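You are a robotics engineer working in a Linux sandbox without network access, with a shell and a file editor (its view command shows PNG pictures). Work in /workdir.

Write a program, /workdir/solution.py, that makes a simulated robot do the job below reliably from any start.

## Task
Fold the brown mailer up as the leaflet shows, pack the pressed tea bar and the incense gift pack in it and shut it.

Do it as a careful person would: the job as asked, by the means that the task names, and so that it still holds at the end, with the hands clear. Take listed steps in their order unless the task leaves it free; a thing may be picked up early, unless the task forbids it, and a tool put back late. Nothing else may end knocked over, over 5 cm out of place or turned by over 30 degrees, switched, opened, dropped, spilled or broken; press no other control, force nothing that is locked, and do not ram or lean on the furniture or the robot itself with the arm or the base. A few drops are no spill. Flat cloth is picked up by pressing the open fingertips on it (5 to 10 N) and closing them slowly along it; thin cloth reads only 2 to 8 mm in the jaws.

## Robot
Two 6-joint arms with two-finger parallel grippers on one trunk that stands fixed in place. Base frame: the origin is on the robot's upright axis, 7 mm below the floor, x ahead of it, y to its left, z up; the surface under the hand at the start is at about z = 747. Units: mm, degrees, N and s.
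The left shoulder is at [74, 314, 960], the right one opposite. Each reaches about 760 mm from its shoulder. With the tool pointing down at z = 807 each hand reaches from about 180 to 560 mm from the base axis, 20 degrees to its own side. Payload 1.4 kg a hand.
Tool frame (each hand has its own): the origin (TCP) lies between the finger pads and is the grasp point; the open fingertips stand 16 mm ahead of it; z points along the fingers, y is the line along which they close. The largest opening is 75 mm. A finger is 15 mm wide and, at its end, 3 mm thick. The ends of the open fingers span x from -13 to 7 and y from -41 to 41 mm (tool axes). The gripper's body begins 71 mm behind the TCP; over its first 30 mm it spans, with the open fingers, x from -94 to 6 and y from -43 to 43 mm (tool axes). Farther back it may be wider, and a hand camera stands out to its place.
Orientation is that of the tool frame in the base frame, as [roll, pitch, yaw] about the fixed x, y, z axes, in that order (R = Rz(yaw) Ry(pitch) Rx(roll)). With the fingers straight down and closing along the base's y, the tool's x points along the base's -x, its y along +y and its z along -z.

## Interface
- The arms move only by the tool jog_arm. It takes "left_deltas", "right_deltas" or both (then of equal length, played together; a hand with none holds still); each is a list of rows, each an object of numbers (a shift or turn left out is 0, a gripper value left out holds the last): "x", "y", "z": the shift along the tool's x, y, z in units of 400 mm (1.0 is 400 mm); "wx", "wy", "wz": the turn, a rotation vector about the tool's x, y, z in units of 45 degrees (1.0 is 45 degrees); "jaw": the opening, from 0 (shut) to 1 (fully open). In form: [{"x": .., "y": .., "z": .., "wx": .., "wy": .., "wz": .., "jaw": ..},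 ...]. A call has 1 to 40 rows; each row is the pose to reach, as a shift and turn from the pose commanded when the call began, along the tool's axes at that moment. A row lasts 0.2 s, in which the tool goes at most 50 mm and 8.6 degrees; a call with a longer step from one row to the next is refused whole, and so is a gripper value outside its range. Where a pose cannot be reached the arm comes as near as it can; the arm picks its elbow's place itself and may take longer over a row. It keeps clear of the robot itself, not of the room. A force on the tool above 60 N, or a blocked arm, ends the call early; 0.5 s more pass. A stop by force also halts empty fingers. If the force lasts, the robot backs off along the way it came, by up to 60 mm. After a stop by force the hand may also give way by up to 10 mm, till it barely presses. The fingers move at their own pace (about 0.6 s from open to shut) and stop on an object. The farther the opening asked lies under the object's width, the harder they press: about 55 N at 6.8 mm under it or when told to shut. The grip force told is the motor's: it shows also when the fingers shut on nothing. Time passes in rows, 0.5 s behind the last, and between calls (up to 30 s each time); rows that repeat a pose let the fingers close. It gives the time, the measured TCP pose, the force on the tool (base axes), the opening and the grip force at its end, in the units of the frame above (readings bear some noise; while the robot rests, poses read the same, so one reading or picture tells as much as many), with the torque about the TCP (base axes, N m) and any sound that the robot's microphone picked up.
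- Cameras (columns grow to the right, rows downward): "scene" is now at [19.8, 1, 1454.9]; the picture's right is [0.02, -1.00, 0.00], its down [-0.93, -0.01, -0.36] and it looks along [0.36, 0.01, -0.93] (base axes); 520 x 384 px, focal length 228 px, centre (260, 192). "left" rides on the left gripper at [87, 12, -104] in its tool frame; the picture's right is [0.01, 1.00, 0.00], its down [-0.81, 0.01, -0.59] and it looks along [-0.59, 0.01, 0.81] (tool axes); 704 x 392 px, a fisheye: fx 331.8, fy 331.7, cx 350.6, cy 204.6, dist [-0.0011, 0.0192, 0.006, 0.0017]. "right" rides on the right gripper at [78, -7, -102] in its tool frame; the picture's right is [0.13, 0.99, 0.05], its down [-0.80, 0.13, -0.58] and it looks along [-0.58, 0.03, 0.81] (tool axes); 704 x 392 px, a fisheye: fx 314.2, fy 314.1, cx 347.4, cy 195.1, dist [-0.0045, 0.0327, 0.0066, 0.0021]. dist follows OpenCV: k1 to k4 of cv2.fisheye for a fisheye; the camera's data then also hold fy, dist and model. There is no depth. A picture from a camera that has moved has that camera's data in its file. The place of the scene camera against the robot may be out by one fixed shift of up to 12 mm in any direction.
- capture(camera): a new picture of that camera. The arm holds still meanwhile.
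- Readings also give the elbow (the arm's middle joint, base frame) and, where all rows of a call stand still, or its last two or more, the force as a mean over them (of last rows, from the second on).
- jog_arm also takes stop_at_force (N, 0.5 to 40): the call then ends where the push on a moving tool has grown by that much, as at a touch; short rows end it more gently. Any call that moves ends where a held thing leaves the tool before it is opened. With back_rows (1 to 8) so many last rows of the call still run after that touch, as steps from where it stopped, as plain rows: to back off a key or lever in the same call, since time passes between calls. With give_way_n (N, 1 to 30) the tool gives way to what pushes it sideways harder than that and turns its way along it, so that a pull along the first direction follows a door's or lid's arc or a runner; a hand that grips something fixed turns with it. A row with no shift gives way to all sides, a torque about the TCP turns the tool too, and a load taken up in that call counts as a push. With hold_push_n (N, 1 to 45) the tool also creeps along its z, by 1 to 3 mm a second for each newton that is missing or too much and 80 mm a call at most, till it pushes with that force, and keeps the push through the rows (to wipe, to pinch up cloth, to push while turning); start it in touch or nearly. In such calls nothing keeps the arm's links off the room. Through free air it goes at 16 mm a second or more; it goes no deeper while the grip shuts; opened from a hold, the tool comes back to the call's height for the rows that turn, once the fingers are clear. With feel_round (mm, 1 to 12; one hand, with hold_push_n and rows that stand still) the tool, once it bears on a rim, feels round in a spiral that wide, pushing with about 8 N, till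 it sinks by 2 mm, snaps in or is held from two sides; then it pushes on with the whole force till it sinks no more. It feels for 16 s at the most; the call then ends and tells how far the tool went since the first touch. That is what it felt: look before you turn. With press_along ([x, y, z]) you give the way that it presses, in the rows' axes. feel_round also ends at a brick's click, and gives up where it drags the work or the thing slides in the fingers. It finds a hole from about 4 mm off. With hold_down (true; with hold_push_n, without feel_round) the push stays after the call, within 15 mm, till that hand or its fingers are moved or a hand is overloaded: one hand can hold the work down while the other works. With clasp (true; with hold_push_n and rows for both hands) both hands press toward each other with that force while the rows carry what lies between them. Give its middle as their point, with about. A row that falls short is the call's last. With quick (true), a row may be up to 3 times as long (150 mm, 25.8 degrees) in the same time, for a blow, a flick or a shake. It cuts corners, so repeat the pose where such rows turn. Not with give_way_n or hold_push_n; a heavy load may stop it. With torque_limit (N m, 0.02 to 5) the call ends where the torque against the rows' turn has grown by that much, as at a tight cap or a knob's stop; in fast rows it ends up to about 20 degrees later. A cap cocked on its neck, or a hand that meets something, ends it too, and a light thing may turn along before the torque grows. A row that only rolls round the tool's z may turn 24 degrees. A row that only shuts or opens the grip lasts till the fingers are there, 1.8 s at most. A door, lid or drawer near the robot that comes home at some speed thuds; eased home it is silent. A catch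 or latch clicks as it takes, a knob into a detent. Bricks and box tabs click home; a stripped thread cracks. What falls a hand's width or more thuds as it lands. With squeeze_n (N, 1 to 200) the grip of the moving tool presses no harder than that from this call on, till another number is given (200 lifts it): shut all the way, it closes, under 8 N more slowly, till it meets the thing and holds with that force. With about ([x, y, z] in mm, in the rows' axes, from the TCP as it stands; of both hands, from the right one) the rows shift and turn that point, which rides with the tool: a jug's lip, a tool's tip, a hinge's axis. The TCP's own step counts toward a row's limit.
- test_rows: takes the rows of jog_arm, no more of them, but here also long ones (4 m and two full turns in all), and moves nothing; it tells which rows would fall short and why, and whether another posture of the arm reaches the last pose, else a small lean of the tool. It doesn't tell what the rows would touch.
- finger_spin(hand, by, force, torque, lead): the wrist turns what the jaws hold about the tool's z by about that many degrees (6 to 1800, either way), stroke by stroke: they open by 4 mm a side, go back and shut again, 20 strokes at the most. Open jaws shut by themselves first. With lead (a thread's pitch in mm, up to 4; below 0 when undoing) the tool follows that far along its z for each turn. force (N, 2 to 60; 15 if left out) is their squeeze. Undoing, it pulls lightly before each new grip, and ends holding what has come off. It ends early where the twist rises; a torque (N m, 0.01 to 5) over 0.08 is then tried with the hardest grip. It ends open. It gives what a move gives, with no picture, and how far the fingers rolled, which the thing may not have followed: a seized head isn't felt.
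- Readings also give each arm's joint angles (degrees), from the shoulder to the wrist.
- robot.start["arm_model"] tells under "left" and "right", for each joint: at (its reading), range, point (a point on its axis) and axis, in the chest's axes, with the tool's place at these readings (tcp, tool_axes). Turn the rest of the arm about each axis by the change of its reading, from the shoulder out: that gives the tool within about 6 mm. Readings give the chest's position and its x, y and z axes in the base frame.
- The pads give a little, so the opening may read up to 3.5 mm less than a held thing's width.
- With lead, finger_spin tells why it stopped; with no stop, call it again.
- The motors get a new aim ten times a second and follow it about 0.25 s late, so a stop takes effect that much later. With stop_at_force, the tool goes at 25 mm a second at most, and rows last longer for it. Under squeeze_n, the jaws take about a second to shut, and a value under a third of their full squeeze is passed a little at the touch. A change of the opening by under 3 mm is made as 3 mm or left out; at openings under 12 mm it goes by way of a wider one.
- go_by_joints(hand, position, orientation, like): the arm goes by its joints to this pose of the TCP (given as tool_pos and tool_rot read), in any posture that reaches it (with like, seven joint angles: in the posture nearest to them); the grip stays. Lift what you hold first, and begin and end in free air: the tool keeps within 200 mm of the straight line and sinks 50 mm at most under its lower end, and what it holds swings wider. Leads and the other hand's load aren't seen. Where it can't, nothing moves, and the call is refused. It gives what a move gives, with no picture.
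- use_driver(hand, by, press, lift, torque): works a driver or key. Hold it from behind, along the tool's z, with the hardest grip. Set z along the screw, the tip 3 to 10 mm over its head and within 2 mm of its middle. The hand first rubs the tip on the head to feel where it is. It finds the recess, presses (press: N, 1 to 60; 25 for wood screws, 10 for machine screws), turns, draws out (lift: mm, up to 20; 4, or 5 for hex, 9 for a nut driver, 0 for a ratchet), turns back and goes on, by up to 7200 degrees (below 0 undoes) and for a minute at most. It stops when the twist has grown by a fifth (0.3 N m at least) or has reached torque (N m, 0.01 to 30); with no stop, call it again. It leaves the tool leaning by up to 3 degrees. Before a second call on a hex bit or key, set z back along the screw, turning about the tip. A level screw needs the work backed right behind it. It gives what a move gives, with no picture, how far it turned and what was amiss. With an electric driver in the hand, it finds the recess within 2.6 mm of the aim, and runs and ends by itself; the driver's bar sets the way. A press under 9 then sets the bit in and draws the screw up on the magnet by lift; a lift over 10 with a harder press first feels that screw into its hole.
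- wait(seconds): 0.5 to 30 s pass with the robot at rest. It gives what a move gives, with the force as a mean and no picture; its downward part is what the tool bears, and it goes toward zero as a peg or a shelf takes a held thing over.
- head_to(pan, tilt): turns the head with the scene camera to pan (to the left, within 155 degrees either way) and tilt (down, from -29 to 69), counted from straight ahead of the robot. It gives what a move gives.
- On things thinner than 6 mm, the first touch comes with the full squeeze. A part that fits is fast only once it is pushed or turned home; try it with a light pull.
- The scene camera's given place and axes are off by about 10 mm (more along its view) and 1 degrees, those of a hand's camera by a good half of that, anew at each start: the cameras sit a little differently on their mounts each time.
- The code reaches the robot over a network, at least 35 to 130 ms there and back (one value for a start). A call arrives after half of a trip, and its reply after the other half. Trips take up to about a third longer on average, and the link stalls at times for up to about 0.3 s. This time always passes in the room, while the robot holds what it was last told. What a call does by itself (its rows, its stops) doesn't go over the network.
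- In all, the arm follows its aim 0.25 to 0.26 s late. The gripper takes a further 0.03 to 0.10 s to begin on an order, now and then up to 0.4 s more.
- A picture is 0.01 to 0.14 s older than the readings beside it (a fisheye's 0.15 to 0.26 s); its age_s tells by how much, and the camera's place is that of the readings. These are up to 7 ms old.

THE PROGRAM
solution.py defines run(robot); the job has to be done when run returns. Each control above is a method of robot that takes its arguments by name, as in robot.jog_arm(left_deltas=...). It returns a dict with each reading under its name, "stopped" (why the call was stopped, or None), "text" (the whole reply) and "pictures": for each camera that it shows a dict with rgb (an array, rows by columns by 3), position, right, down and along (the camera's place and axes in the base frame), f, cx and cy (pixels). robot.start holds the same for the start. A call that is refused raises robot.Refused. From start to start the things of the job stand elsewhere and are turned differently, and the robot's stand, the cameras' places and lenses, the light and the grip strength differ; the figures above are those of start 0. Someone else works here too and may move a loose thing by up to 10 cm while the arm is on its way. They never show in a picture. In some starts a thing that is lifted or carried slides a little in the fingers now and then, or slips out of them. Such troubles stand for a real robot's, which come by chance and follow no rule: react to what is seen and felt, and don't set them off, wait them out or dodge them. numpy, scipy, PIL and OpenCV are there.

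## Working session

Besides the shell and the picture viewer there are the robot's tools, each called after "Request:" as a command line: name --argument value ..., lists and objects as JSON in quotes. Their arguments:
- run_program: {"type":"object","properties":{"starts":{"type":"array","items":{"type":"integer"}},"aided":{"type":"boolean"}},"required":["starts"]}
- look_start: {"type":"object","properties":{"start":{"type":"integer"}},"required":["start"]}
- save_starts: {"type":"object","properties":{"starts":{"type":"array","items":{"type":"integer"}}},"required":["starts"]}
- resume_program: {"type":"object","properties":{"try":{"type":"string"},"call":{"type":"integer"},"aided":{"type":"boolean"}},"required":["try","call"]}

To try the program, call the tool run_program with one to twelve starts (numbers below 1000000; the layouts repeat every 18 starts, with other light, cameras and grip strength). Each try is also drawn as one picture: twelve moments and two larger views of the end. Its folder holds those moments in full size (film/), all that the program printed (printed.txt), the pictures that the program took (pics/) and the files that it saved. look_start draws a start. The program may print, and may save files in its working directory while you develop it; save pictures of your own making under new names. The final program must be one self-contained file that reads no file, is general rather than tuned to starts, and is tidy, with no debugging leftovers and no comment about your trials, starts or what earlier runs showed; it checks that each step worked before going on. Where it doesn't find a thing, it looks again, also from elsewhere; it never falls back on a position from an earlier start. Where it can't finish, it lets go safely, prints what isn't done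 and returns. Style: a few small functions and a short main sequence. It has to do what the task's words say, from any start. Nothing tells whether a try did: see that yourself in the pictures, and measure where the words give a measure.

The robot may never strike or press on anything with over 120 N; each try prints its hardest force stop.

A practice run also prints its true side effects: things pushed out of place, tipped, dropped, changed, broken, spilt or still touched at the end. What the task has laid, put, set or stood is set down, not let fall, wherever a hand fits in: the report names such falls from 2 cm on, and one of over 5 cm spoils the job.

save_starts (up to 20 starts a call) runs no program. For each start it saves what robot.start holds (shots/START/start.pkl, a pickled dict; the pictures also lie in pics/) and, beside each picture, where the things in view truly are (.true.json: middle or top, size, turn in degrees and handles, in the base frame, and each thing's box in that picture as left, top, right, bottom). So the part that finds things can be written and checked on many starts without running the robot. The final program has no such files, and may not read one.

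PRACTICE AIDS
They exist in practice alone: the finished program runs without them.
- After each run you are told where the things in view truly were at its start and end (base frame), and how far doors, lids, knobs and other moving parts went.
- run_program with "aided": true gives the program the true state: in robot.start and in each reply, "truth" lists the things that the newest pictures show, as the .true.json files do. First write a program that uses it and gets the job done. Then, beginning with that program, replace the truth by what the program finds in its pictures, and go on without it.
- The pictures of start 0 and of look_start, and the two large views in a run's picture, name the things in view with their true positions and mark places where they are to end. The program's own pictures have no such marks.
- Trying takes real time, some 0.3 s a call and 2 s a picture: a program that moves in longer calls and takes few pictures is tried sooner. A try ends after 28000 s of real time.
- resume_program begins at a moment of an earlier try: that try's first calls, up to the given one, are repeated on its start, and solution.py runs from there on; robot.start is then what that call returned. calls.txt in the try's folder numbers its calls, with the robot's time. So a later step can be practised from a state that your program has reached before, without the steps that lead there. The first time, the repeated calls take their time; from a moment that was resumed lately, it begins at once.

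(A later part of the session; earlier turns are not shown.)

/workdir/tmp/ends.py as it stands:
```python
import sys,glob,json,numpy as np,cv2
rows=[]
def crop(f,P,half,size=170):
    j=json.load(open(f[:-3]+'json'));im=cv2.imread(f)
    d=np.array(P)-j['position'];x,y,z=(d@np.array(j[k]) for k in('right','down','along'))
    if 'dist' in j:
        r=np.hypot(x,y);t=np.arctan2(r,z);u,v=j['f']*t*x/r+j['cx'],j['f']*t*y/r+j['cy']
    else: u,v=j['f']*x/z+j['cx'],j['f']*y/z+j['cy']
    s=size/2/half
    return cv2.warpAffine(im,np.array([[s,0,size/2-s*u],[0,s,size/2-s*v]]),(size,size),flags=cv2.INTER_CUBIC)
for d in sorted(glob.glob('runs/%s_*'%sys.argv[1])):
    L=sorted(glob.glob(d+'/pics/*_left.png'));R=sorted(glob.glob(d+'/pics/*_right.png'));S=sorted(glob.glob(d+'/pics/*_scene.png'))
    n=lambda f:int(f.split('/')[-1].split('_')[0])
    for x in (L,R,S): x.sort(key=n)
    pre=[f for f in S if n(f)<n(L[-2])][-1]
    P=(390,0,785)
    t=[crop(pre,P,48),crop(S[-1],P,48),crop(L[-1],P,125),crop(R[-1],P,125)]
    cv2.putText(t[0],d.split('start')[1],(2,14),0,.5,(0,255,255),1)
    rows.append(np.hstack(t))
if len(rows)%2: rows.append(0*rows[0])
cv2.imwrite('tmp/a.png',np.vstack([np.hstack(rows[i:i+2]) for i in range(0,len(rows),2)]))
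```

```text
truly, at the start (base frame, mm): brown mailer middle [305.0, -127.0, 742.0], turned -110.0 degrees; pressed tea bar middle [335.0, -452.0, 749.0], turned -140.0 degrees; brown mailer inside top [309.0, -129.0, 744.0], turned -110.0 degrees; incense gift pack middle [317.0, 190.0, 750.0], turned 128.0 degrees; brown mailer left front ear middle [267.0, 12.0, 742.0], turned to -0.0 degrees (shut 90.0, open 0.0); brown mailer left outer wall middle [348.0, -7.0, 742.0], turned to -0.0 degrees (shut 90.0, open 0.0); brown mailer front wall middle [227.0, -99.0, 742.0], turned to 0.0 degrees (shut 90.0, open 0.0); brown mailer left wall top middle [359.0, 24.0, 742.0], turned to 0.0 degrees (shut 90.0, open 0.0); brown mailer left inner wall middle [370.0, 55.0, 742.0], turned to 0.0 degrees (shut 90.0, open 0.0); brown mailer left back ear middle [422.0, -43.0, 742.0], turned to 0.0 degrees (shut 90.0, open 0.0); brown mailer right inner wall middle [240.0, -309.0, 742.0], turned to 0.0 degrees (shut 90.0, open 0.0); brown mailer right wall top middle [251.0, -279.0, 742.0], turned to 0.0 degrees (shut 90.0, open 0.0); brown mailer right back ear middle [343.0, -267.0, 742.0], turned to 0.0 degrees (shut 90.0, open 0.0); brown mailer back wall middle [384.0, -155.0, 742.0], turned to -0.0 degrees (shut 90.0, open 0.0); brown mailer right outer wall middle [262.0, -248.0, 742.0], turned to -0.0 degrees (shut 90.0, open 0.0); brown mailer right lid wing middle [425.0, -285.0, 742.0], turned to 0.0 degrees (shut 90.0, open 0.0)
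truly, at the end (base frame, mm): brown mailer right wall top middle [397.0, -96.0, 801.0], turned to 90.9 degrees (shut 90.0, open 0.0); brown mailer left wall top middle [395.0, 94.0, 801.0], turned to 94.9 degrees (shut 90.0, open 0.0); brown mailer left outer wall middle [395.0, 98.0, 772.0], turned to 89.6 degrees (shut 90.0, open 0.0); brown mailer right outer wall middle [397.0, -99.0, 772.0], turned to 89.5 degrees (shut 90.0, open 0.0); brown mailer left inner wall middle [395.0, 91.0, 772.0], turned to 85.5 degrees (shut 90.0, open 0.0); brown mailer right inner wall middle [397.0, -92.0, 772.0], turned to 88.4 degrees (shut 90.0, open 0.0); brown mailer right lid wing middle [398.0, -88.0, 777.0], turned to 89.0 degrees (shut 90.0, open 0.0)
truly, parts that move: brown mailer left front ear turns from 90 (shut) to 0 (open) degrees: -0 at the start, -4.6 to 156.2 on the way, 89.5 at the end; brown mailer left outer wall turns from 90 (shut) to 0 (open) degrees: -0 at the start, -0 to 90.6 on the way, 89.6 at the end; brown mailer front wall turns from 90 (shut) to 0 (open) degrees: 0 at the start, 0 to 138 on the way, 89.2 at the end; brown mailer left wall top turns from 90 (shut) to 0 (open) degrees: 0 at the start, 0 to 99.4 on the way, 94.9 at the end; brown mailer left inner wall turns from 90 (shut) to 0 (open) degrees: 0 at the start, 0 to 109.3 on the way, 85.5 at the end; brown mailer left back ear turns from 90 (shut) to 0 (open) degrees: 0 at the start, 0 to 142 on the way, 89.5 at the end; brown mailer right inner wall turns from 90 (shut) to 0 (open) degrees: 0 at the start, 0 to 107.4 on the way, 88.4 at the end; brown mailer right wall top turns from 90 (shut) to 0 (open) degrees: 0 at the start, 0 to 99.3 on the way, 90.9 at the end

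start 202: the program ran to its end; ended at 1555 s after 696 calls; force stops 0; side effects: none; picture: runs/094_start202/film.png
truly, at the start (base frame, mm): brown mailer middle [379.0, 63.0, 745.0], turned -4.0 degrees; pressed tea bar middle [388.0, -111.0, 751.0], turned -11.0 degrees; brown mailer inside top [380.0, 67.0, 746.0], turned -4.0 degrees; incense gift pack middle [397.0, 395.0, 751.0], turned 4.0 degrees; brown mailer left lid wing middle [283.0, 236.0, 745.0], turned to 0.0 degrees (shut 90.0, open 0.0); brown mailer lid middle [391.0, 228.0, 745.0], turned to -0.0 degrees (shut 90.0, open 0.0); brown mailer left back ear middle [267.0, 153.0, 745.0], turned to 0.0 degrees (shut 90.0, open 0.0); brown mailer back wall middle [385.0, 146.0, 745.0], turned to -0.0 degrees (shut 90.0, open 0.0); brown mailer tuck flap middle [397.0, 306.0, 745.0], turned to -0.0 degrees (shut 90.0, open 0.0); brown mailer left outer wall middle [252.0, 72.0, 745.0], turned to -0.0 degrees (shut 90.0, open 0.0); brown mailer right lid wing middle [499.0, 221.0, 745.0], turned to 0.0 degrees (shut 90.0, open 0.0); brown mailer left wall top middle [219.0, 74.0, 745.0], turned to -0.0 degrees (shut 90.0, open 0.0); brown mailer right back ear middle [503.0, 136.0, 745.0], turned to 0.0 degrees (shut 90.0, open 0.0); brown mailer left inner wall middle [187.0, 77.0, 745.0], turned to -0.0 degrees (shut 90.0, open 0.0); brown mailer left front ear middle [255.0, -11.0, 745.0], turned to -0.0 degrees (shut 90.0, open 0.0); brown mailer front wall middle [373.0, -20.0, 745.0], turned to 0.0 degrees (shut 90.0, open 0.0)
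truly, at the end (base frame, mm): brown mailer left wall top middle [396.0, 96.0, 804.0], turned to 90.5 degrees (shut 90.0, open 0.0); brown mailer right wall top middle [403.0, -94.0, 804.0], turned to 91.4 degrees (shut 90.0, open 0.0); brown mailer left outer wall middle [395.0, 99.0, 774.0], turned to 89.5 degrees (shut 90.0, open 0.0); brown mailer right outer wall middle [403.0, -98.0, 774.0], turned to 89.5 degrees (shut 90.0, open 0.0); brown mailer left inner wall middle [396.0, 92.0, 775.0], turned to 88.8 degrees (shut 90.0, open 0.0); brown mailer right inner wall middle [403.0, -91.0, 774.0], turned to 87.9 degrees (shut 90.0, open 0.0); brown mailer right lid wing middle [403.0, -87.0, 780.0], turned to 89.0 degrees (shut 90.0, open 0.0)
truly, parts that move: brown mailer left lid wing turns from 90 (shut) to 0 (open) degrees: 0 at the start, -2.1 to 150.1 on the way, 89.2 at the end; brown mailer lid turns from 90 (shut) to 0 (open) degrees: -0 at the start, -6.7 to 91.4 on the way, 91.4 at the end; brown mailer left back ear turns from 90 (shut) to 0 (open) degrees: 0 at the start, 0 to 144 on the way, 89.5 at the end; brown mailer back wall turns from 90 (shut) to 0 (open) degrees: -0 at the start, -0 to 132.7 on the way, 91.1 at the end; brown mailer tuck flap turns from 90 (shut) to 0 (open) degrees: -0 at the start, -0 to 110.9 on the way, 88.1 at the end; brown mailer left outer wall turns from 90 (shut) to 0 (open) degrees: -0 at the start, -0 to 90.6 on the way, 89.5 at the end; brown mailer right lid wing turns from 90 (shut) to 0 (open) degrees: 0 at the start, 0 to 149.6 on the way, 89 at the end; brown mailer left wall top turns from 90 (shut) to 0 (open) degrees: -0 at the start, -0 to 99.1 on the way, 90.5 at the end
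Backing off: the mailer has moved

start 203: the program ran to its end; ended at 1451 s after 650 calls; force stops 0; side effects: none; picture: runs/094_start203/film.png
truly, at the start (base frame, mm): brown mailer middle [474.0, 10.0, 732.0], turned 140.0 degrees; pressed tea bar middle [391.0, -323.0, 739.0], turned 26.0 degrees; brown mailer inside top [472.0, 6.0, 733.0], turned 140.0 degrees; incense gift pack middle [259.0, 338.0, 739.0], turned 53.0 degrees; brown mailer right wall top middle [350.0, 112.0, 732.0], turned to 0.0 degrees (shut 90.0, open 0.0); brown mailer right inner wall middle [325.0, 133.0, 732.0], turned to 0.0 degrees (shut 90.0, open 0.0); brown mailer right outer wall middle [376.0, 91.0, 732.0], turned to -0.0 degrees (shut 90.0, open 0.0); brown mailer right front ear middle [435.0, 148.0, 732.0], turned to -0.0 degrees (shut 90.0, open 0.0); brown mailer right back ear middle [330.0, 22.0, 732.0], turned to 0.0 degrees (shut 90.0, open 0.0); brown mailer front wall middle [527.0, 74.0, 732.0], turned to 0.0 degrees (shut 90.0, open 0.0); brown mailer back wall middle [421.0, -55.0, 732.0], turned to -0.0 degrees (shut 90.0, open 0.0); brown mailer right lid wing middle [285.0, -49.0, 732.0], turned to 0.0 degrees (shut 90.0, open 0.0); brown mailer lid middle [368.0, -118.0, 732.0], turned to -0.0 degrees (shut 90.0, open 0.0); brown mailer left front ear middle [618.0, -3.0, 732.0], turned to -0.0 degrees (shut 90.0, open 0.0); brown mailer left outer wall middle [573.0, -72.0, 732.0], turned to -0.0 degrees (shut 90.0, open 0.0); brown mailer left back ear middle [513.0, -129.0, 732.0], turned to 0.0 degrees (shut 90.0, open 0.0)
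truly, at the end (base frame, mm): brown mailer right wall top middle [386.0, -92.0, 791.0], turned to 90.4 degrees (shut 90.0, open 0.0); brown mailer left wall top middle [391.0, 98.0, 790.0], turned to 93.4 degrees (shut 90.0, open 0.0); brown mailer right outer wall middle [386.0, -96.0, 761.0], turned to 89.5 degrees (shut 90.0, open 0.0); brown mailer left outer wall middle [391.0, 101.0, 761.0], turned to 89.6 degrees (shut 90.0, open 0.0); brown mailer right inner wall middle [387.0, -89.0, 762.0], turned to 88.9 degrees (shut 90.0, open 0.0); brown mailer right lid wing middle [387.0, -83.0, 767.0], turned to 92.1 degrees (shut 90.0, open 0.0); brown mailer left inner wall middle [391.0, 94.0, 761.0], turned to 85.9 degrees (shut 90.0, open 0.0); brown mailer left lid wing middle [392.0, 90.0, 767.0], turned to 90.2 degrees (shut 90.0, open 0.0)
truly, parts that move: brown mailer right wall top turns from 90 (shut) to 0 (open) degrees: 0 at the start, 0 to 98.8 on the way, 90.4 at the end; brown mailer right inner wall turns from 90 (shut) to 0 (open) degrees: 0 at the start, 0 to 107.7 on the way, 88.9 at the end; brown mailer right outer wall turns from 90 (shut) to 0 (open) degrees: -0 at the start, -0 to 93.8 on the way, 89.5 at the end; brown mailer right front ear turns from 90 (shut) to 0 (open) degrees: -0 at the start, -5.7 to 148.4 on the way, 90 at the end; brown mailer right back ear turns from 90 (shut) to 0 (open) degrees: 0 at the start, 0 to 139.6 on the way, 89.5 at the end; brown mailer front wall turns from 90 (shut) to 0 (open) degrees: 0 at the start, 0 to 138.7 on the way, 89.2 at the end; brown mailer back wall turns from 90 (shut) to 0 (open) degrees: -0 at the start, -0 to 132.2 on the way, 91.2 at the end; brown mailer right lid wing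 turns from 90 (shut) to 0 (open) degrees: 0 at the start, 0 to 154.1 on the way, 92.1 at the end

start 204: the program ran to its end; ended at 1543 s after 674 calls; force stops 0; side effects: none; picture: runs/094_start204/film.png
truly, at the start (base frame, mm): brown mailer middle [414.0, -38.0, 744.0], turned 109.0 degrees; pressed tea bar middle [328.0, -416.0, 751.0], turned 93.0 degrees; brown mailer inside top [411.0, -40.0, 745.0], turned 109.0 degrees; incense gift pack middle [479.0, 216.0, 751.0], turned -154.0 degrees; brown mailer left lid wing middle [293.0, -195.0, 744.0], turned to 0.0 degrees (shut 90.0, open 0.0); brown mailer left back ear middle [375.0, -177.0, 744.0], turned to 0.0 degrees (shut 90.0, open 0.0); brown mailer left outer wall middle [456.0, -159.0, 744.0], turned to -0.0 degrees (shut 90.0, open 0.0); brown mailer left wall top middle [467.0, -191.0, 744.0], turned to 0.0 degrees (shut 90.0, open 0.0); brown mailer lid middle [258.0, -92.0, 744.0], turned to -0.0 degrees (shut 90.0, open 0.0); brown mailer left inner wall middle [477.0, -221.0, 744.0], turned to 0.0 degrees (shut 90.0, open 0.0); brown mailer back wall middle [335.0, -66.0, 744.0], turned to -0.0 degrees (shut 90.0, open 0.0); brown mailer tuck flap middle [184.0, -118.0, 744.0], turned to -0.0 degrees (shut 90.0, open 0.0); brown mailer left front ear middle [531.0, -124.0, 744.0], turned to -0.0 degrees (shut 90.0, open 0.0); brown mailer right lid wing middle [222.0, 10.0, 744.0], turned to 0.0 degrees (shut 90.0, open 0.0); leaflet middle [637.0, -280.0, 875.0], turned -114.0 degrees; brown mailer front wall middle [493.0, -11.0, 744.0], turned to 0.0 degrees (shut 90.0, open 0.0)
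truly, at the end (base frame, mm): brown mailer left wall top middle [380.0, 105.0, 803.0], turned to 89.7 degrees (shut 90.0, open 0.0); brown mailer right wall top middle [371.0, -85.0, 803.0], turned to 89.9 degrees (shut 90.0, open 0.0); brown mailer left outer wall middle [380.0, 108.0, 774.0], turned to 89.5 degrees (shut 90.0, open 0.0); brown mailer left inner wall middle [380.0, 101.0, 774.0], turned to 89.6 degrees (shut 90.0, open 0.0); brown mailer right outer wall middle [370.0, -88.0, 774.0], turned to 89.5 degrees (shut 90.0, open 0.0); brown mailer right inner wall middle [371.0, -81.0, 774.0], turned to 89.4 degrees (shut 90.0, open 0.0); brown mailer right lid wing middle [372.0, -77.0, 779.0], turned to 89.0 degrees (shut 90.0, open 0.0); leaflet middle [637.0, -280.0, 875.0], turned -114.0 degrees; brown mailer front wall middle [321.0, 13.0, 773.0], turned to 89.3 degrees (shut 90.0, open 0.0); brown mailer lid middle [376.0, 10.0, 801.0], turned to 91.5 degrees (shut 90.0, open 0.0)
truly, parts that move: brown mailer left lid wing turns from 90 (shut) to 0 (open) degrees: 0 at the start, -4.1 to 149.3 on the way, 89.1 at the end; brown mailer left back ear turns from 90 (shut) to 0 (open) degrees: 0 at the start, -2.1 to 141.8 on the way, 89.5 at the end; brown mailer left outer wall turns from 90 (shut) to 0 (open) degrees: -0 at the start, -0 to 90.7 on the way, 89.5 at the end; brown mailer left wall top turns from 90 (shut) to 0 (open) degrees: 0 at the start, 0 to 99.2 on the way, 89.7 at the end; brown mailer lid turns from 90 (shut) to 0 (open) degrees: -0 at the start, -5.6 to 91.5 on the way, 91.5 at the end; brown mailer left inner wall turns from 90 (shut) to 0 (open) degrees: 0 at the start, 0 to 109.6 on the way, 89.6 at the end; brown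 mailer back wall turns from 90 (shut) to 0 (open) degrees: -0 at the start, -0 to 136 on the way, 91 at the end; brown mailer tuck flap turns from 90 (shut) to 0 (open) degrees: -0 at the start, -0 to 117.5 on the way, 88.1 at the end

start 205: the program ran to its end; ended at 1422 s after 654 calls; force stops 0; side effects: none; picture: runs/094_start205/film.png
truly, at the start (base frame, mm): brown mailer middle [358.0, -38.0, 736.0], turned -77.0 degrees; pressed tea bar middle [445.0, -325.0, 742.0], turned -177.0 degrees; brown mailer inside top [362.0, -37.0, 737.0], turned -77.0 degrees; incense gift pack middle [237.0, 241.0, 743.0], turned -143.0 degrees; brown mailer left outer wall middle [329.0, 87.0, 736.0], turned to -0.0 degrees (shut 90.0, open 0.0); brown mailer left wall top middle [322.0, 119.0, 736.0], turned to 0.0 degrees (shut 90.0, open 0.0); brown mailer left inner wall middle [315.0, 150.0, 736.0], turned to 0.0 degrees (shut 90.0, open 0.0); brown mailer left front ear middle [251.0, 59.0, 736.0], turned to -0.0 degrees (shut 90.0, open 0.0); brown mailer left back ear middle [411.0, 96.0, 736.0], turned to 0.0 degrees (shut 90.0, open 0.0); brown mailer right front ear middle [304.0, -172.0, 736.0], turned to -0.0 degrees (shut 90.0, open 0.0); brown mailer right inner wall middle [401.0, -227.0, 736.0], turned to 0.0 degrees (shut 90.0, open 0.0); brown mailer right wall top middle [394.0, -195.0, 736.0], turned to 0.0 degrees (shut 90.0, open 0.0); brown mailer right outer wall middle [386.0, -163.0, 736.0], turned to -0.0 degrees (shut 90.0, open 0.0); brown mailer front wall middle [277.0, -57.0, 736.0], turned to 0.0 degrees (shut 90.0, open 0.0); brown mailer back wall middle [439.0, -20.0, 736.0], turned to -0.0 degrees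 (shut 90.0, open 0.0); brown mailer left lid wing middle [495.0, 104.0, 736.0], turned to 0.0 degrees (shut 90.0, open 0.0)
truly, at the end (base frame, mm): brown mailer right wall top middle [386.0, -105.0, 795.0], turned to 90.6 degrees (shut 90.0, open 0.0); brown mailer right outer wall middle [386.0, -109.0, 766.0], turned to 89.5 degrees (shut 90.0, open 0.0); brown mailer right inner wall middle [386.0, -101.0, 766.0], turned to 88.7 degrees (shut 90.0, open 0.0); brown mailer right lid wing middle [387.0, -98.0, 771.0], turned to 89.0 degrees (shut 90.0, open 0.0); brown mailer left wall top middle [394.0, 85.0, 795.0], turned to 93.8 degrees (shut 90.0, open 0.0); brown mailer left outer wall middle [395.0, 88.0, 766.0], turned to 89.6 degrees (shut 90.0, open 0.0); brown mailer left inner wall middle [394.0, 81.0, 765.0], turned to 85.5 degrees (shut 90.0, open 0.0); brown mailer left lid wing middle [395.0, 77.0, 771.0], turned to 89.1 degrees (shut 90.0, open 0.0); brown mailer lid middle [391.0, -10.0, 792.0], turned to 91.5 degrees (shut 90.0, open 0.0)
truly, parts that move: brown mailer left outer wall turns from 90 (shut) to 0 (open) degrees: -0 at the start, -0 to 90.6 on the way, 89.6 at the end; brown mailer left wall top turns from 90 (shut) to 0 (open) degrees: 0 at the start, 0 to 99.1 on the way, 93.8 at the end; brown mailer left inner wall turns from 90 (shut) to 0 (open) degrees: 0 at the start, 0 to 109.8 on the way, 85.5 at the end; brown mailer left front ear turns from 90 (shut) to 0 (open) degrees: -0 at the start, -6.9 to 158.1 on the way, 89.6 at the end; brown mailer left back ear turns from 90 (shut) to 0 (open) degrees: 0 at the start, 0 to 144.8 on the way, 89.5 at the end; brown mailer right front ear turns from 90 (shut) to 0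 (open) degrees: -0 at the start, -6.9 to 148.2 on the way, 89.5 at the end; brown mailer right inner wall turns from 90 (shut) to 0 (open) degrees: 0 at the start, 0 to 110.9 on the way, 88.7 at the end; brown mailer right wall top turns from 90 (shut) to 0 (open) degrees: 0 at the start, 0 to 94.1 on the way, 90.6 at the end
Backing off: the incense gift pack is not in the hand

start 209: the program ran to its end; ended at 1526 s after 671 calls; force stops 0; side effects: none; picture: runs/094_start209/film.png
truly, at the start (base frame, mm): brown mailer middle [386.0, -73.0, 741.0], turned -76.0 degrees; pressed tea bar middle [614.0, -383.0, 748.0], turned -92.0 degrees; brown mailer inside top [390.0, -72.0, 742.0], turned -76.0 degrees; incense gift pack middle [452.0, 282.0, 748.0], turned 163.0 degrees; brown mailer left front ear middle [277.0, 21.0, 741.0], turned to -0.0 degrees (shut 90.0, open 0.0); brown mailer left inner wall middle [338.0, 114.0, 741.0], turned to 0.0 degrees (shut 90.0, open 0.0); brown mailer left wall top middle [346.0, 82.0, 741.0], turned to 0.0 degrees (shut 90.0, open 0.0); brown mailer left outer wall middle [354.0, 51.0, 741.0], turned to -0.0 degrees (shut 90.0, open 0.0); brown mailer left back ear middle [436.0, 62.0, 741.0], turned to 0.0 degrees (shut 90.0, open 0.0); brown mailer front wall middle [305.0, -94.0, 741.0], turned to -0.0 degrees (shut 90.0, open 0.0); brown mailer back wall middle [467.0, -53.0, 741.0], turned to -0.0 degrees (shut 90.0, open 0.0); brown mailer right front ear middle [336.0, -209.0, 741.0], turned to -0.0 degrees (shut 90.0, open 0.0); brown mailer right inner wall middle [434.0, -261.0, 741.0], turned to 0.0 degrees (shut 90.0, open 0.0); brown mailer left lid wing middle [520.0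, 73.0, 741.0], turned to 0.0 degrees (shut 90.0, open 0.0); brown mailer right wall top middle [426.0, -229.0, 741.0], turned to 0.0 degrees (shut 90.0, open 0.0); brown mailer right outer wall middle [418.0, -197.0, 741.0], turned to -0.0 degrees (shut 90.0, open 0.0)
truly, at the end (base frame, mm): brown mailer left wall top middle [407.0, 103.0, 800.0], turned to 93.5 degrees (shut 90.0, open 0.0); brown mailer right wall top middle [395.0, -87.0, 800.0], turned to 90.1 degrees (shut 90.0, open 0.0); brown mailer left outer wall middle [408.0, 107.0, 770.0], turned to 89.6 degrees (shut 90.0, open 0.0); brown mailer left inner wall middle [407.0, 100.0, 770.0], turned to 85.8 degrees (shut 90.0, open 0.0); brown mailer left lid wing middle [408.0, 95.0, 776.0], turned to 90.8 degrees (shut 90.0, open 0.0); brown mailer right outer wall middle [395.0, -90.0, 770.0], turned to 89.5 degrees (shut 90.0, open 0.0); brown mailer right inner wall middle [395.0, -83.0, 771.0], turned to 89.2 degrees (shut 90.0, open 0.0); brown mailer right lid wing middle [396.0, -79.0, 776.0], turned to 89.0 degrees (shut 90.0, open 0.0)
truly, parts that move: brown mailer left front ear turns from 90 (shut) to 0 (open) degrees: -0 at the start, -4.9 to 168.8 on the way, 89.9 at the end; brown mailer left inner wall turns from 90 (shut) to 0 (open) degrees: 0 at the start, 0 to 113.1 on the way, 85.8 at the end; brown mailer left wall top turns from 90 (shut) to 0 (open) degrees: 0 at the start, 0 to 99.1 on the way, 93.5 at the end; brown mailer left outer wall turns from 90 (shut) to 0 (open) degrees: -0 at the start, -0 to 90.7 on the way, 89.6 at the end; brown mailer left back ear turns from 90 (shut) to 0 (open) degrees: 0 at the start, 0 to 146.1 on the way, 89.5 at the end; brown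 mailer front wall turns from 90 (shut) to 0 (open) degrees: -0 at the start, -0 to 138.2 on the way, 89.3 at the end; brown mailer back wall turns from 90 (shut) to 0 (open) degrees: -0 at the start, -0 to 133.5 on the way, 91.1 at the end; brown mailer right front ear turns from 90 (shut) to 0 (open) degrees: -0 at the start, -4.9 to 150.6 on the way, 90 at the end
Backing off: the side wall is not rolled in

start 210: the program ran to its end; ended at 1495 s after 694 calls; force stops 0; side effects: none; picture: runs/094_start210/film.png
truly, at the start (base frame, mm): brown mailer middle [407.0, -257.0, 749.0], turned 19.0 degrees; pressed tea bar middle [368.0, -503.0, 757.0], turned 9.0 degrees; brown mailer inside top [406.0, -253.0, 751.0], turned 19.0 degrees; incense gift pack middle [320.0, 243.0, 756.0], turned 13.0 degrees; brown mailer left front ear middle [321.0, -372.0, 749.0], turned to -0.0 degrees (shut 90.0, open 0.0); brown mailer left outer wall middle [286.0, -297.0, 749.0], turned to -0.0 degrees (shut 90.0, open 0.0); brown mailer left wall top middle [255.0, -308.0, 749.0], turned to 0.0 degrees (shut 90.0, open 0.0); brown mailer left inner wall middle [224.0, -318.0, 749.0], turned to 0.0 degrees (shut 90.0, open 0.0); brown mailer left back ear middle [269.0, -217.0, 749.0], turned to 0.0 degrees (shut 90.0, open 0.0); brown mailer front wall middle [434.0, -335.0, 749.0], turned to 0.0 degrees (shut 90.0, open 0.0); brown mailer back wall middle [381.0, -177.0, 749.0], turned to -0.0 degrees (shut 90.0, open 0.0); brown mailer left lid wing middle [252.0, -134.0, 749.0], turned to 0.0 degrees (shut 90.0, open 0.0); brown mailer lid middle [355.0, -100.0, 749.0], turned to -0.0 degrees (shut 90.0, open 0.0); brown mailer right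 front ear middle [546.0, -297.0, 749.0], turned to -0.0 degrees (shut 90.0, open 0.0); brown mailer right outer wall middle [529.0, -216.0, 749.0], turned to -0.0 degrees (shut 90.0, open 0.0); brown mailer right back ear middle [494.0, -141.0, 749.0], turned to 0.0 degrees (shut 90.0, open 0.0)
truly, at the end (base frame, mm): brown mailer right wall top middle [394.0, -96.0, 808.0], turned to 91.6 degrees (shut 90.0, open 0.0); brown mailer left wall top middle [408.0, 94.0, 808.0], turned to 95.0 degrees (shut 90.0, open 0.0); brown mailer right outer wall middle [394.0, -100.0, 779.0], turned to 89.5 degrees (shut 90.0, open 0.0); brown mailer right inner wall middle [394.0, -93.0, 779.0], turned to 87.7 degrees (shut 90.0, open 0.0); brown mailer right lid wing middle [395.0, -89.0, 785.0], turned to 89.0 degrees (shut 90.0, open 0.0); brown mailer left outer wall middle [408.0, 97.0, 779.0], turned to 89.6 degrees (shut 90.0, open 0.0); brown mailer left inner wall middle [408.0, 90.0, 779.0], turned to 85.2 degrees (shut 90.0, open 0.0); brown mailer left lid wing middle [408.0, 85.0, 785.0], turned to 89.5 degrees (shut 90.0, open 0.0)
truly, parts that move: brown mailer left front ear turns from 90 (shut) to 0 (open) degrees: -0 at the start, -10.6 to 159.2 on the way, 89.6 at the end; brown mailer left outer wall turns from 90 (shut) to 0 (open) degrees: -0 at the start, -0 to 90.9 on the way, 89.6 at the end; brown mailer left wall top turns from 90 (shut) to 0 (open) degrees: 0 at the start, 0 to 98.4 on the way, 95 at the end; brown mailer left inner wall turns from 90 (shut) to 0 (open) degrees: 0 at the start, 0 to 109.8 on the way, 85.2 at the end; brown mailer left back ear turns from 90 (shut) to 0 (open) degrees: 0 at the start, -2 to 157.5 on the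 way, 89.5 at the end; brown mailer front wall turns from 90 (shut) to 0 (open) degrees: 0 at the start, 0 to 141.5 on the way, 89.2 at the end; brown mailer back wall turns from 90 (shut) to 0 (open) degrees: -0 at the start, -0.1 to 135.9 on the way, 91.2 at the end; brown mailer left lid wing turns from 90 (shut) to 0 (open) degrees: 0 at the start, -12.4 to 151.6 on the way, 89.5 at the end
Backing off: the pressed tea bar is not in the hand

start 213: the program ran to its end; ended at 1461 s after 673 calls; force stops 0; side effects: none; picture: runs/094_start213/film.png
truly, at the start (base frame, mm): brown mailer middle [311.0, -31.0, 749.0], turned -88.0 degrees; pressed tea bar middle [225.0, 351.0, 756.0], turned -180.0 degrees; brown mailer inside top [315.0, -31.0, 750.0], turned -88.0 degrees; incense gift pack middle [577.0, -173.0, 756.0], turned 33.0 degrees; brown mailer left inner wall middle [303.0, 162.0, 749.0], turned to 0.0 degrees (shut 90.0, open 0.0); brown mailer left wall top middle [304.0, 130.0, 749.0], turned to 0.0 degrees (shut 90.0, open 0.0); brown mailer left outer wall middle [306.0, 97.0, 749.0], turned to -0.0 degrees (shut 90.0, open 0.0); brown mailer left back ear middle [388.0, 91.0, 749.0], turned to 0.0 degrees (shut 90.0, open 0.0); brown mailer left front ear middle [224.0, 84.0, 749.0], turned to -0.0 degrees (shut 90.0, open 0.0); brown mailer left lid wing middle [472.0, 84.0, 749.0], turned to 0.0 degrees (shut 90.0, open 0.0); brown mailer front wall middle [228.0, -34.0, 749.0], turned to 0.0 degrees (shut 90.0, open 0.0); brown mailer back wall middle [394.0, -28.0, 749.0], turned to -0.0 degrees (shut 90.0, open 0.0); brown mailer right inner wall middle [318.0, -224.0, 749.0], turned to 0.0 degrees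 (shut 90.0, open 0.0); brown mailer lid middle [476.0, -24.0, 749.0], turned to -0.0 degrees (shut 90.0, open 0.0); brown mailer right wall top middle [317.0, -192.0, 749.0], turned to 0.0 degrees (shut 90.0, open 0.0); brown mailer right outer wall middle [316.0, -159.0, 749.0], turned to -0.0 degrees (shut 90.0, open 0.0)
truly, at the end (base frame, mm): brown mailer right wall top middle [396.0, -94.0, 808.0], turned to 91.8 degrees (shut 90.0, open 0.0); brown mailer left wall top middle [406.0, 96.0, 808.0], turned to 90.2 degrees (shut 90.0, open 0.0); brown mailer right outer wall middle [396.0, -98.0, 779.0], turned to 89.5 degrees (shut 90.0, open 0.0); brown mailer left outer wall middle [406.0, 99.0, 779.0], turned to 89.5 degrees (shut 90.0, open 0.0); brown mailer right inner wall middle [396.0, -90.0, 779.0], turned to 87.5 degrees (shut 90.0, open 0.0); brown mailer right lid wing middle [397.0, -87.0, 784.0], turned to 89.0 degrees (shut 90.0, open 0.0); brown mailer left inner wall middle [405.0, 92.0, 779.0], turned to 89.1 degrees (shut 90.0, open 0.0); brown mailer front wall middle [347.0, 3.0, 778.0], turned to 89.2 degrees (shut 90.0, open 0.0)
truly, parts that move: brown mailer left inner wall turns from 90 (shut) to 0 (open) degrees: 0 at the start, 0 to 109.6 on the way, 89.1 at the end; brown mailer left wall top turns from 90 (shut) to 0 (open) degrees: 0 at the start, 0 to 99.1 on the way, 90.2 at the end; brown mailer left outer wall turns from 90 (shut) to 0 (open) degrees: -0 at the start, -0 to 90.6 on the way, 89.5 at the end; brown mailer left back ear turns from 90 (shut) to 0 (open) degrees: 0 at the start, 0 to 140.8 on the way, 89.5 at the end; brown mailer left front ear turns from 90 (shut) to 0 (open) degrees: -0 at the start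, -5.7 to 159.2 on the way, 89.6 at the end; brown mailer left lid wing turns from 90 (shut) to 0 (open) degrees: 0 at the start, -7.4 to 154.2 on the way, 90.9 at the end; brown mailer front wall turns from 90 (shut) to 0 (open) degrees: 0 at the start, 0 to 138.8 on the way, 89.2 at the end; brown mailer back wall turns from 90 (shut) to 0 (open) degrees: -0 at the start, -0 to 131.8 on the way, 91.2 at the end

start 214: the program ran to its end; ended at 1504 s after 688 calls; force stops 0; side effects: none; picture: runs/094_start214/film.png
truly, at the start (base frame, mm): brown mailer middle [481.0, -144.0, 743.0], turned -88.0 degrees; pressed tea bar middle [489.0, -467.0, 750.0], turned 70.0 degrees; brown mailer inside top [485.0, -144.0, 745.0], turned -88.0 degrees; incense gift pack middle [410.0, 185.0, 750.0], turned 140.0 degrees; brown mailer left front ear middle [395.0, -28.0, 743.0], turned to -0.0 degrees (shut 90.0, open 0.0); brown mailer left inner wall middle [475.0, 49.0, 743.0], turned to 0.0 degrees (shut 90.0, open 0.0); brown mailer left wall top middle [476.0, 16.0, 743.0], turned to 0.0 degrees (shut 90.0, open 0.0); brown mailer left outer wall middle [477.0, -16.0, 743.0], turned to -0.0 degrees (shut 90.0, open 0.0); brown mailer front wall middle [397.0, -147.0, 743.0], turned to 0.0 degrees (shut 90.0, open 0.0); brown mailer left back ear middle [559.0, -24.0, 743.0], turned to 0.0 degrees (shut 90.0, open 0.0); brown mailer right inner wall middle [486.0, -337.0, 743.0], turned to 0.0 degrees (shut 90.0, open 0.0); brown mailer right front ear middle [402.0, -265.0, 743.0], turned to -0.0 degrees (shut 90.0, open 0.0); brown mailer back wall middle [564.0, -142.0, 743.0], turned to -0.0 degrees (shut 90.0, open 0.0); brown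 mailer right wall top middle [485.0, -305.0, 743.0], turned to 0.0 degrees (shut 90.0, open 0.0); brown mailer left lid wing middle [644.0, -31.0, 743.0], turned to 0.0 degrees (shut 90.0, open 0.0); brown mailer right outer wall middle [484.0, -272.0, 743.0], turned to -0.0 degrees (shut 90.0, open 0.0)
truly, at the end (base frame, mm): brown mailer right wall top middle [392.0, -94.0, 802.0], turned to 91.3 degrees (shut 90.0, open 0.0); brown mailer left wall top middle [403.0, 96.0, 802.0], turned to 95.0 degrees (shut 90.0, open 0.0); brown mailer right outer wall middle [392.0, -98.0, 773.0], turned to 89.5 degrees (shut 90.0, open 0.0); brown mailer left outer wall middle [404.0, 99.0, 773.0], turned to 89.6 degrees (shut 90.0, open 0.0); brown mailer right inner wall middle [393.0, -91.0, 773.0], turned to 88.0 degrees (shut 90.0, open 0.0); brown mailer right lid wing middle [394.0, -87.0, 778.0], turned to 89.0 degrees (shut 90.0, open 0.0); brown mailer left inner wall middle [403.0, 92.0, 773.0], turned to 85.2 degrees (shut 90.0, open 0.0); brown mailer left lid wing middle [404.0, 88.0, 778.0], turned to 88.6 degrees (shut 90.0, open 0.0)
truly, parts that move: brown mailer left front ear turns from 90 (shut) to 0 (open) degrees: -0 at the start, -9.1 to 158.8 on the way, 89.5 at the end; brown mailer left inner wall turns from 90 (shut) to 0 (open) degrees: 0 at the start, 0 to 110.2 on the way, 85.2 at the end; brown mailer left wall top turns from 90 (shut) to 0 (open) degrees: 0 at the start, 0 to 99.3 on the way, 95 at the end; brown mailer left outer wall turns from 90 (shut) to 0 (open) degrees: -0 at the start, -0 to 91 on the way, 89.6 at the end; brown mailer front wall turns from 90 (shut) to 0 (open) degrees: 0 at the start, 0 to 140.8 on the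 way, 89.2 at the end; brown mailer left back ear turns from 90 (shut) to 0 (open) degrees: 0 at the start, -1.1 to 155.1 on the way, 89.5 at the end; brown mailer right inner wall turns from 90 (shut) to 0 (open) degrees: 0 at the start, 0 to 105.6 on the way, 88 at the end; brown mailer right front ear turns from 90 (shut) to 0 (open) degrees: -0 at the start, -9.1 to 148.9 on the way, 89.5 at the end
```

```bash
cd /workdir; python3 tmp/ends.py 094; for d in runs/094_*; do echo $d $(cat $d/printed.txt); done
```

```text
runs/094_start198
runs/094_start199
runs/094_start200
runs/094_start201
runs/094_start202 Backing off: the mailer has moved
runs/094_start203
runs/094_start204
runs/094_start205 Backing off: the incense gift pack is not in the hand
runs/094_start209 Backing off: the side wall is not rolled in
runs/094_start210 Backing off: the pressed tea bar is not in the hand
runs/094_start213
runs/094_start214
```

View /workdir/tmp/a.png

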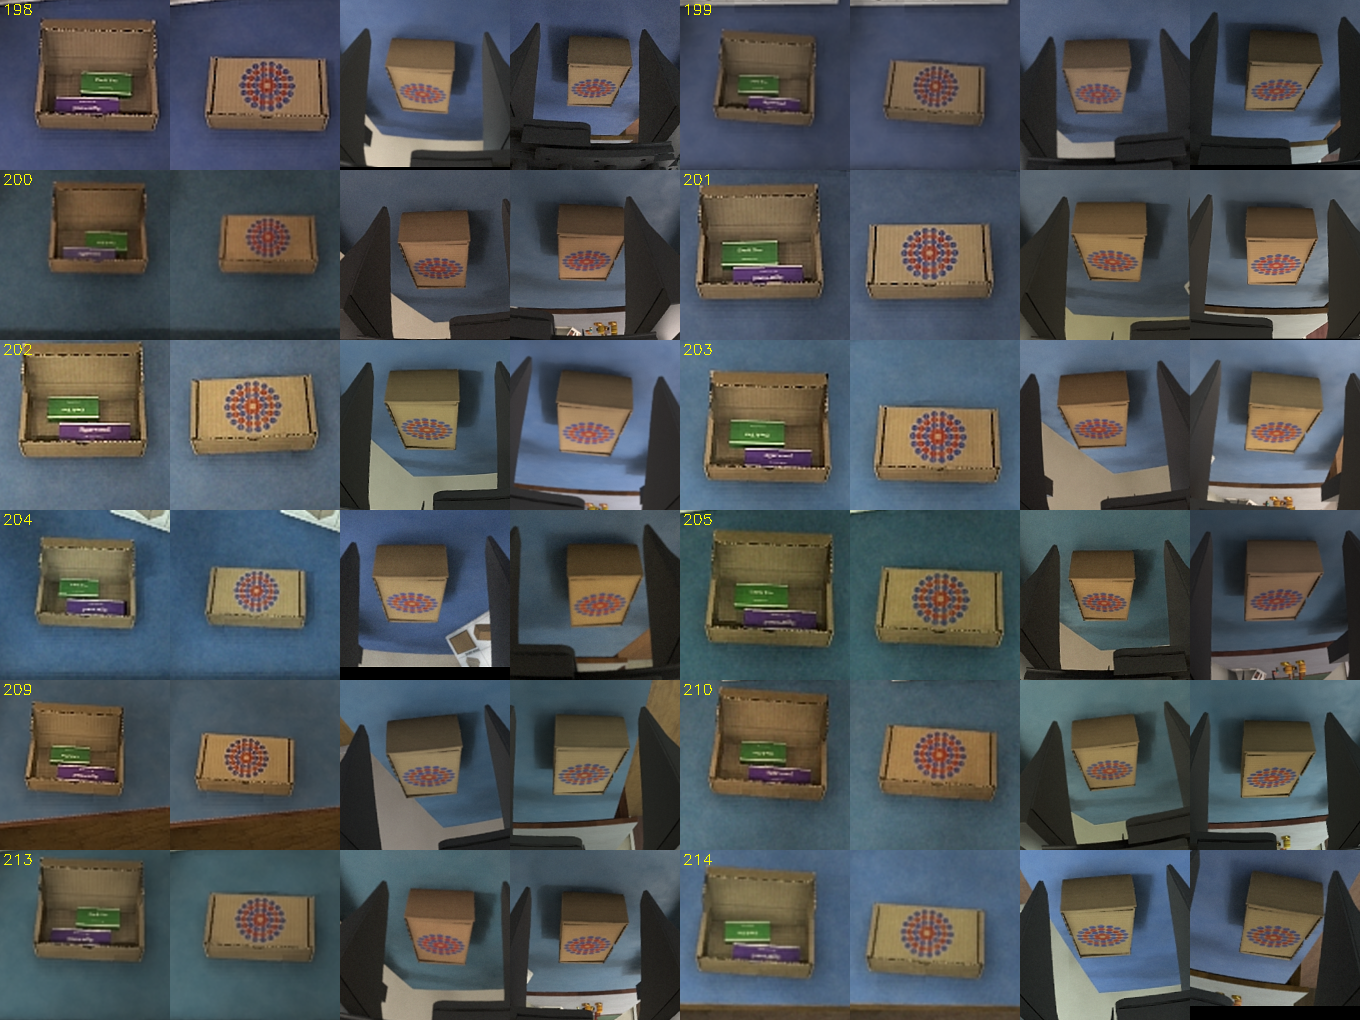

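```bash
cd /workdir && cmp solution.py tmp/final_3.py && echo same && ls -d */094* 2>/dev/null; ls | head -50; sed -n 1,60p tmp/seq.py; echo ------; sed -n 1,60p tmp/seq2.py
```

```text
same
runs/094_start198
runs/094_start199
runs/094_start200
runs/094_start201
runs/094_start202
runs/094_start203
runs/094_start204
runs/094_start205
runs/094_start209
runs/094_start210
runs/094_start213
runs/094_start214
a
dd
dev
dry.py
m.py
mk
o
oe
oo
os
pics
runs
shots
solution.py
src
start0
tmp
import sys,glob,numpy as np,cv2
d=glob.glob('runs/'+sys.argv[1]+'*')[0];t0,t1=map(float,sys.argv[2:4]);cams=sys.argv[4];cols=int(sys.argv[5]);w=int(sys.argv[6])
C=[l.split() for l in open(d+'/calls.txt')];C=[c for c in C if c[3]=='capture']
n=lambda f:int(f.split('/')[-1].split('_')[0])
P=sorted([f for f in glob.glob(d+'/pics/*.png') if n(f)>0],key=n)
print(len(C),len(P));P=P[-len(C):]
T=[]
for c,f in zip(C,P):
    if t0<=float(c[1])<=t1 and f.split('_')[-1][0] in cams:
        im=cv2.imread(f);im=cv2.resize(im,(w,w*im.shape[0]//im.shape[1]),interpolation=cv2.INTER_AREA)[:w*392//704]
        cv2.putText(im,c[0]+' '+c[1][:-2]+f.split('_')[-1][0],(2,14),0,.5,(0,255,255),1);T.append(im)
print(len(T))
while len(T)%cols:T.append(0*T[0])
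cv2.imwrite('tmp/a.png',np.vstack([np.hstack(T[i:i+cols]) for i in range(0,len(T),cols)]))
------
import sys,glob,numpy as np,cv2
rows=[]
for spec in sys.argv[1:]:
    r,t0,t1=spec.split(':');d=glob.glob('runs/'+r+'*')[0]
    C=[l.split() for l in open(d+'/calls.txt')];C=[c for c in C if c[3]=='capture']
    n=lambda f:int(f.split('/')[-1].split('_')[0])
    P=sorted([f for f in glob.glob(d+'/pics/*.png') if n(f)>0],key=n)[-len(C):]
    print(r,' '.join(c[0]+f.split('_')[-1][0]+'@'+c[1][:-2] for c,f in zip(C,P) if float(t0)<=float(c[1])<=float(t1)))
```

```bash
cd /workdir && for s in 202 205 209 210; do d=$(find . -maxdepth 3 -type d -name "094_start$s" | head -1); echo "== $d"; ls $d; cat $d/printed.txt; done
```

```text
== ./runs/094_start202
calls.txt
film
film.png
pics
printed.txt
solution.py
Backing off: the mailer has moved
== ./runs/094_start205
calls.txt
film
film.png
pics
printed.txt
solution.py
Backing off: the incense gift pack is not in the hand
== ./runs/094_start209
calls.txt
film
film.png
pics
printed.txt
solution.py
Backing off: the side wall is not rolled in
== ./runs/094_start210
calls.txt
film
film.png
pics
printed.txt
solution.py
Backing off: the pressed tea bar is not in the hand
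```

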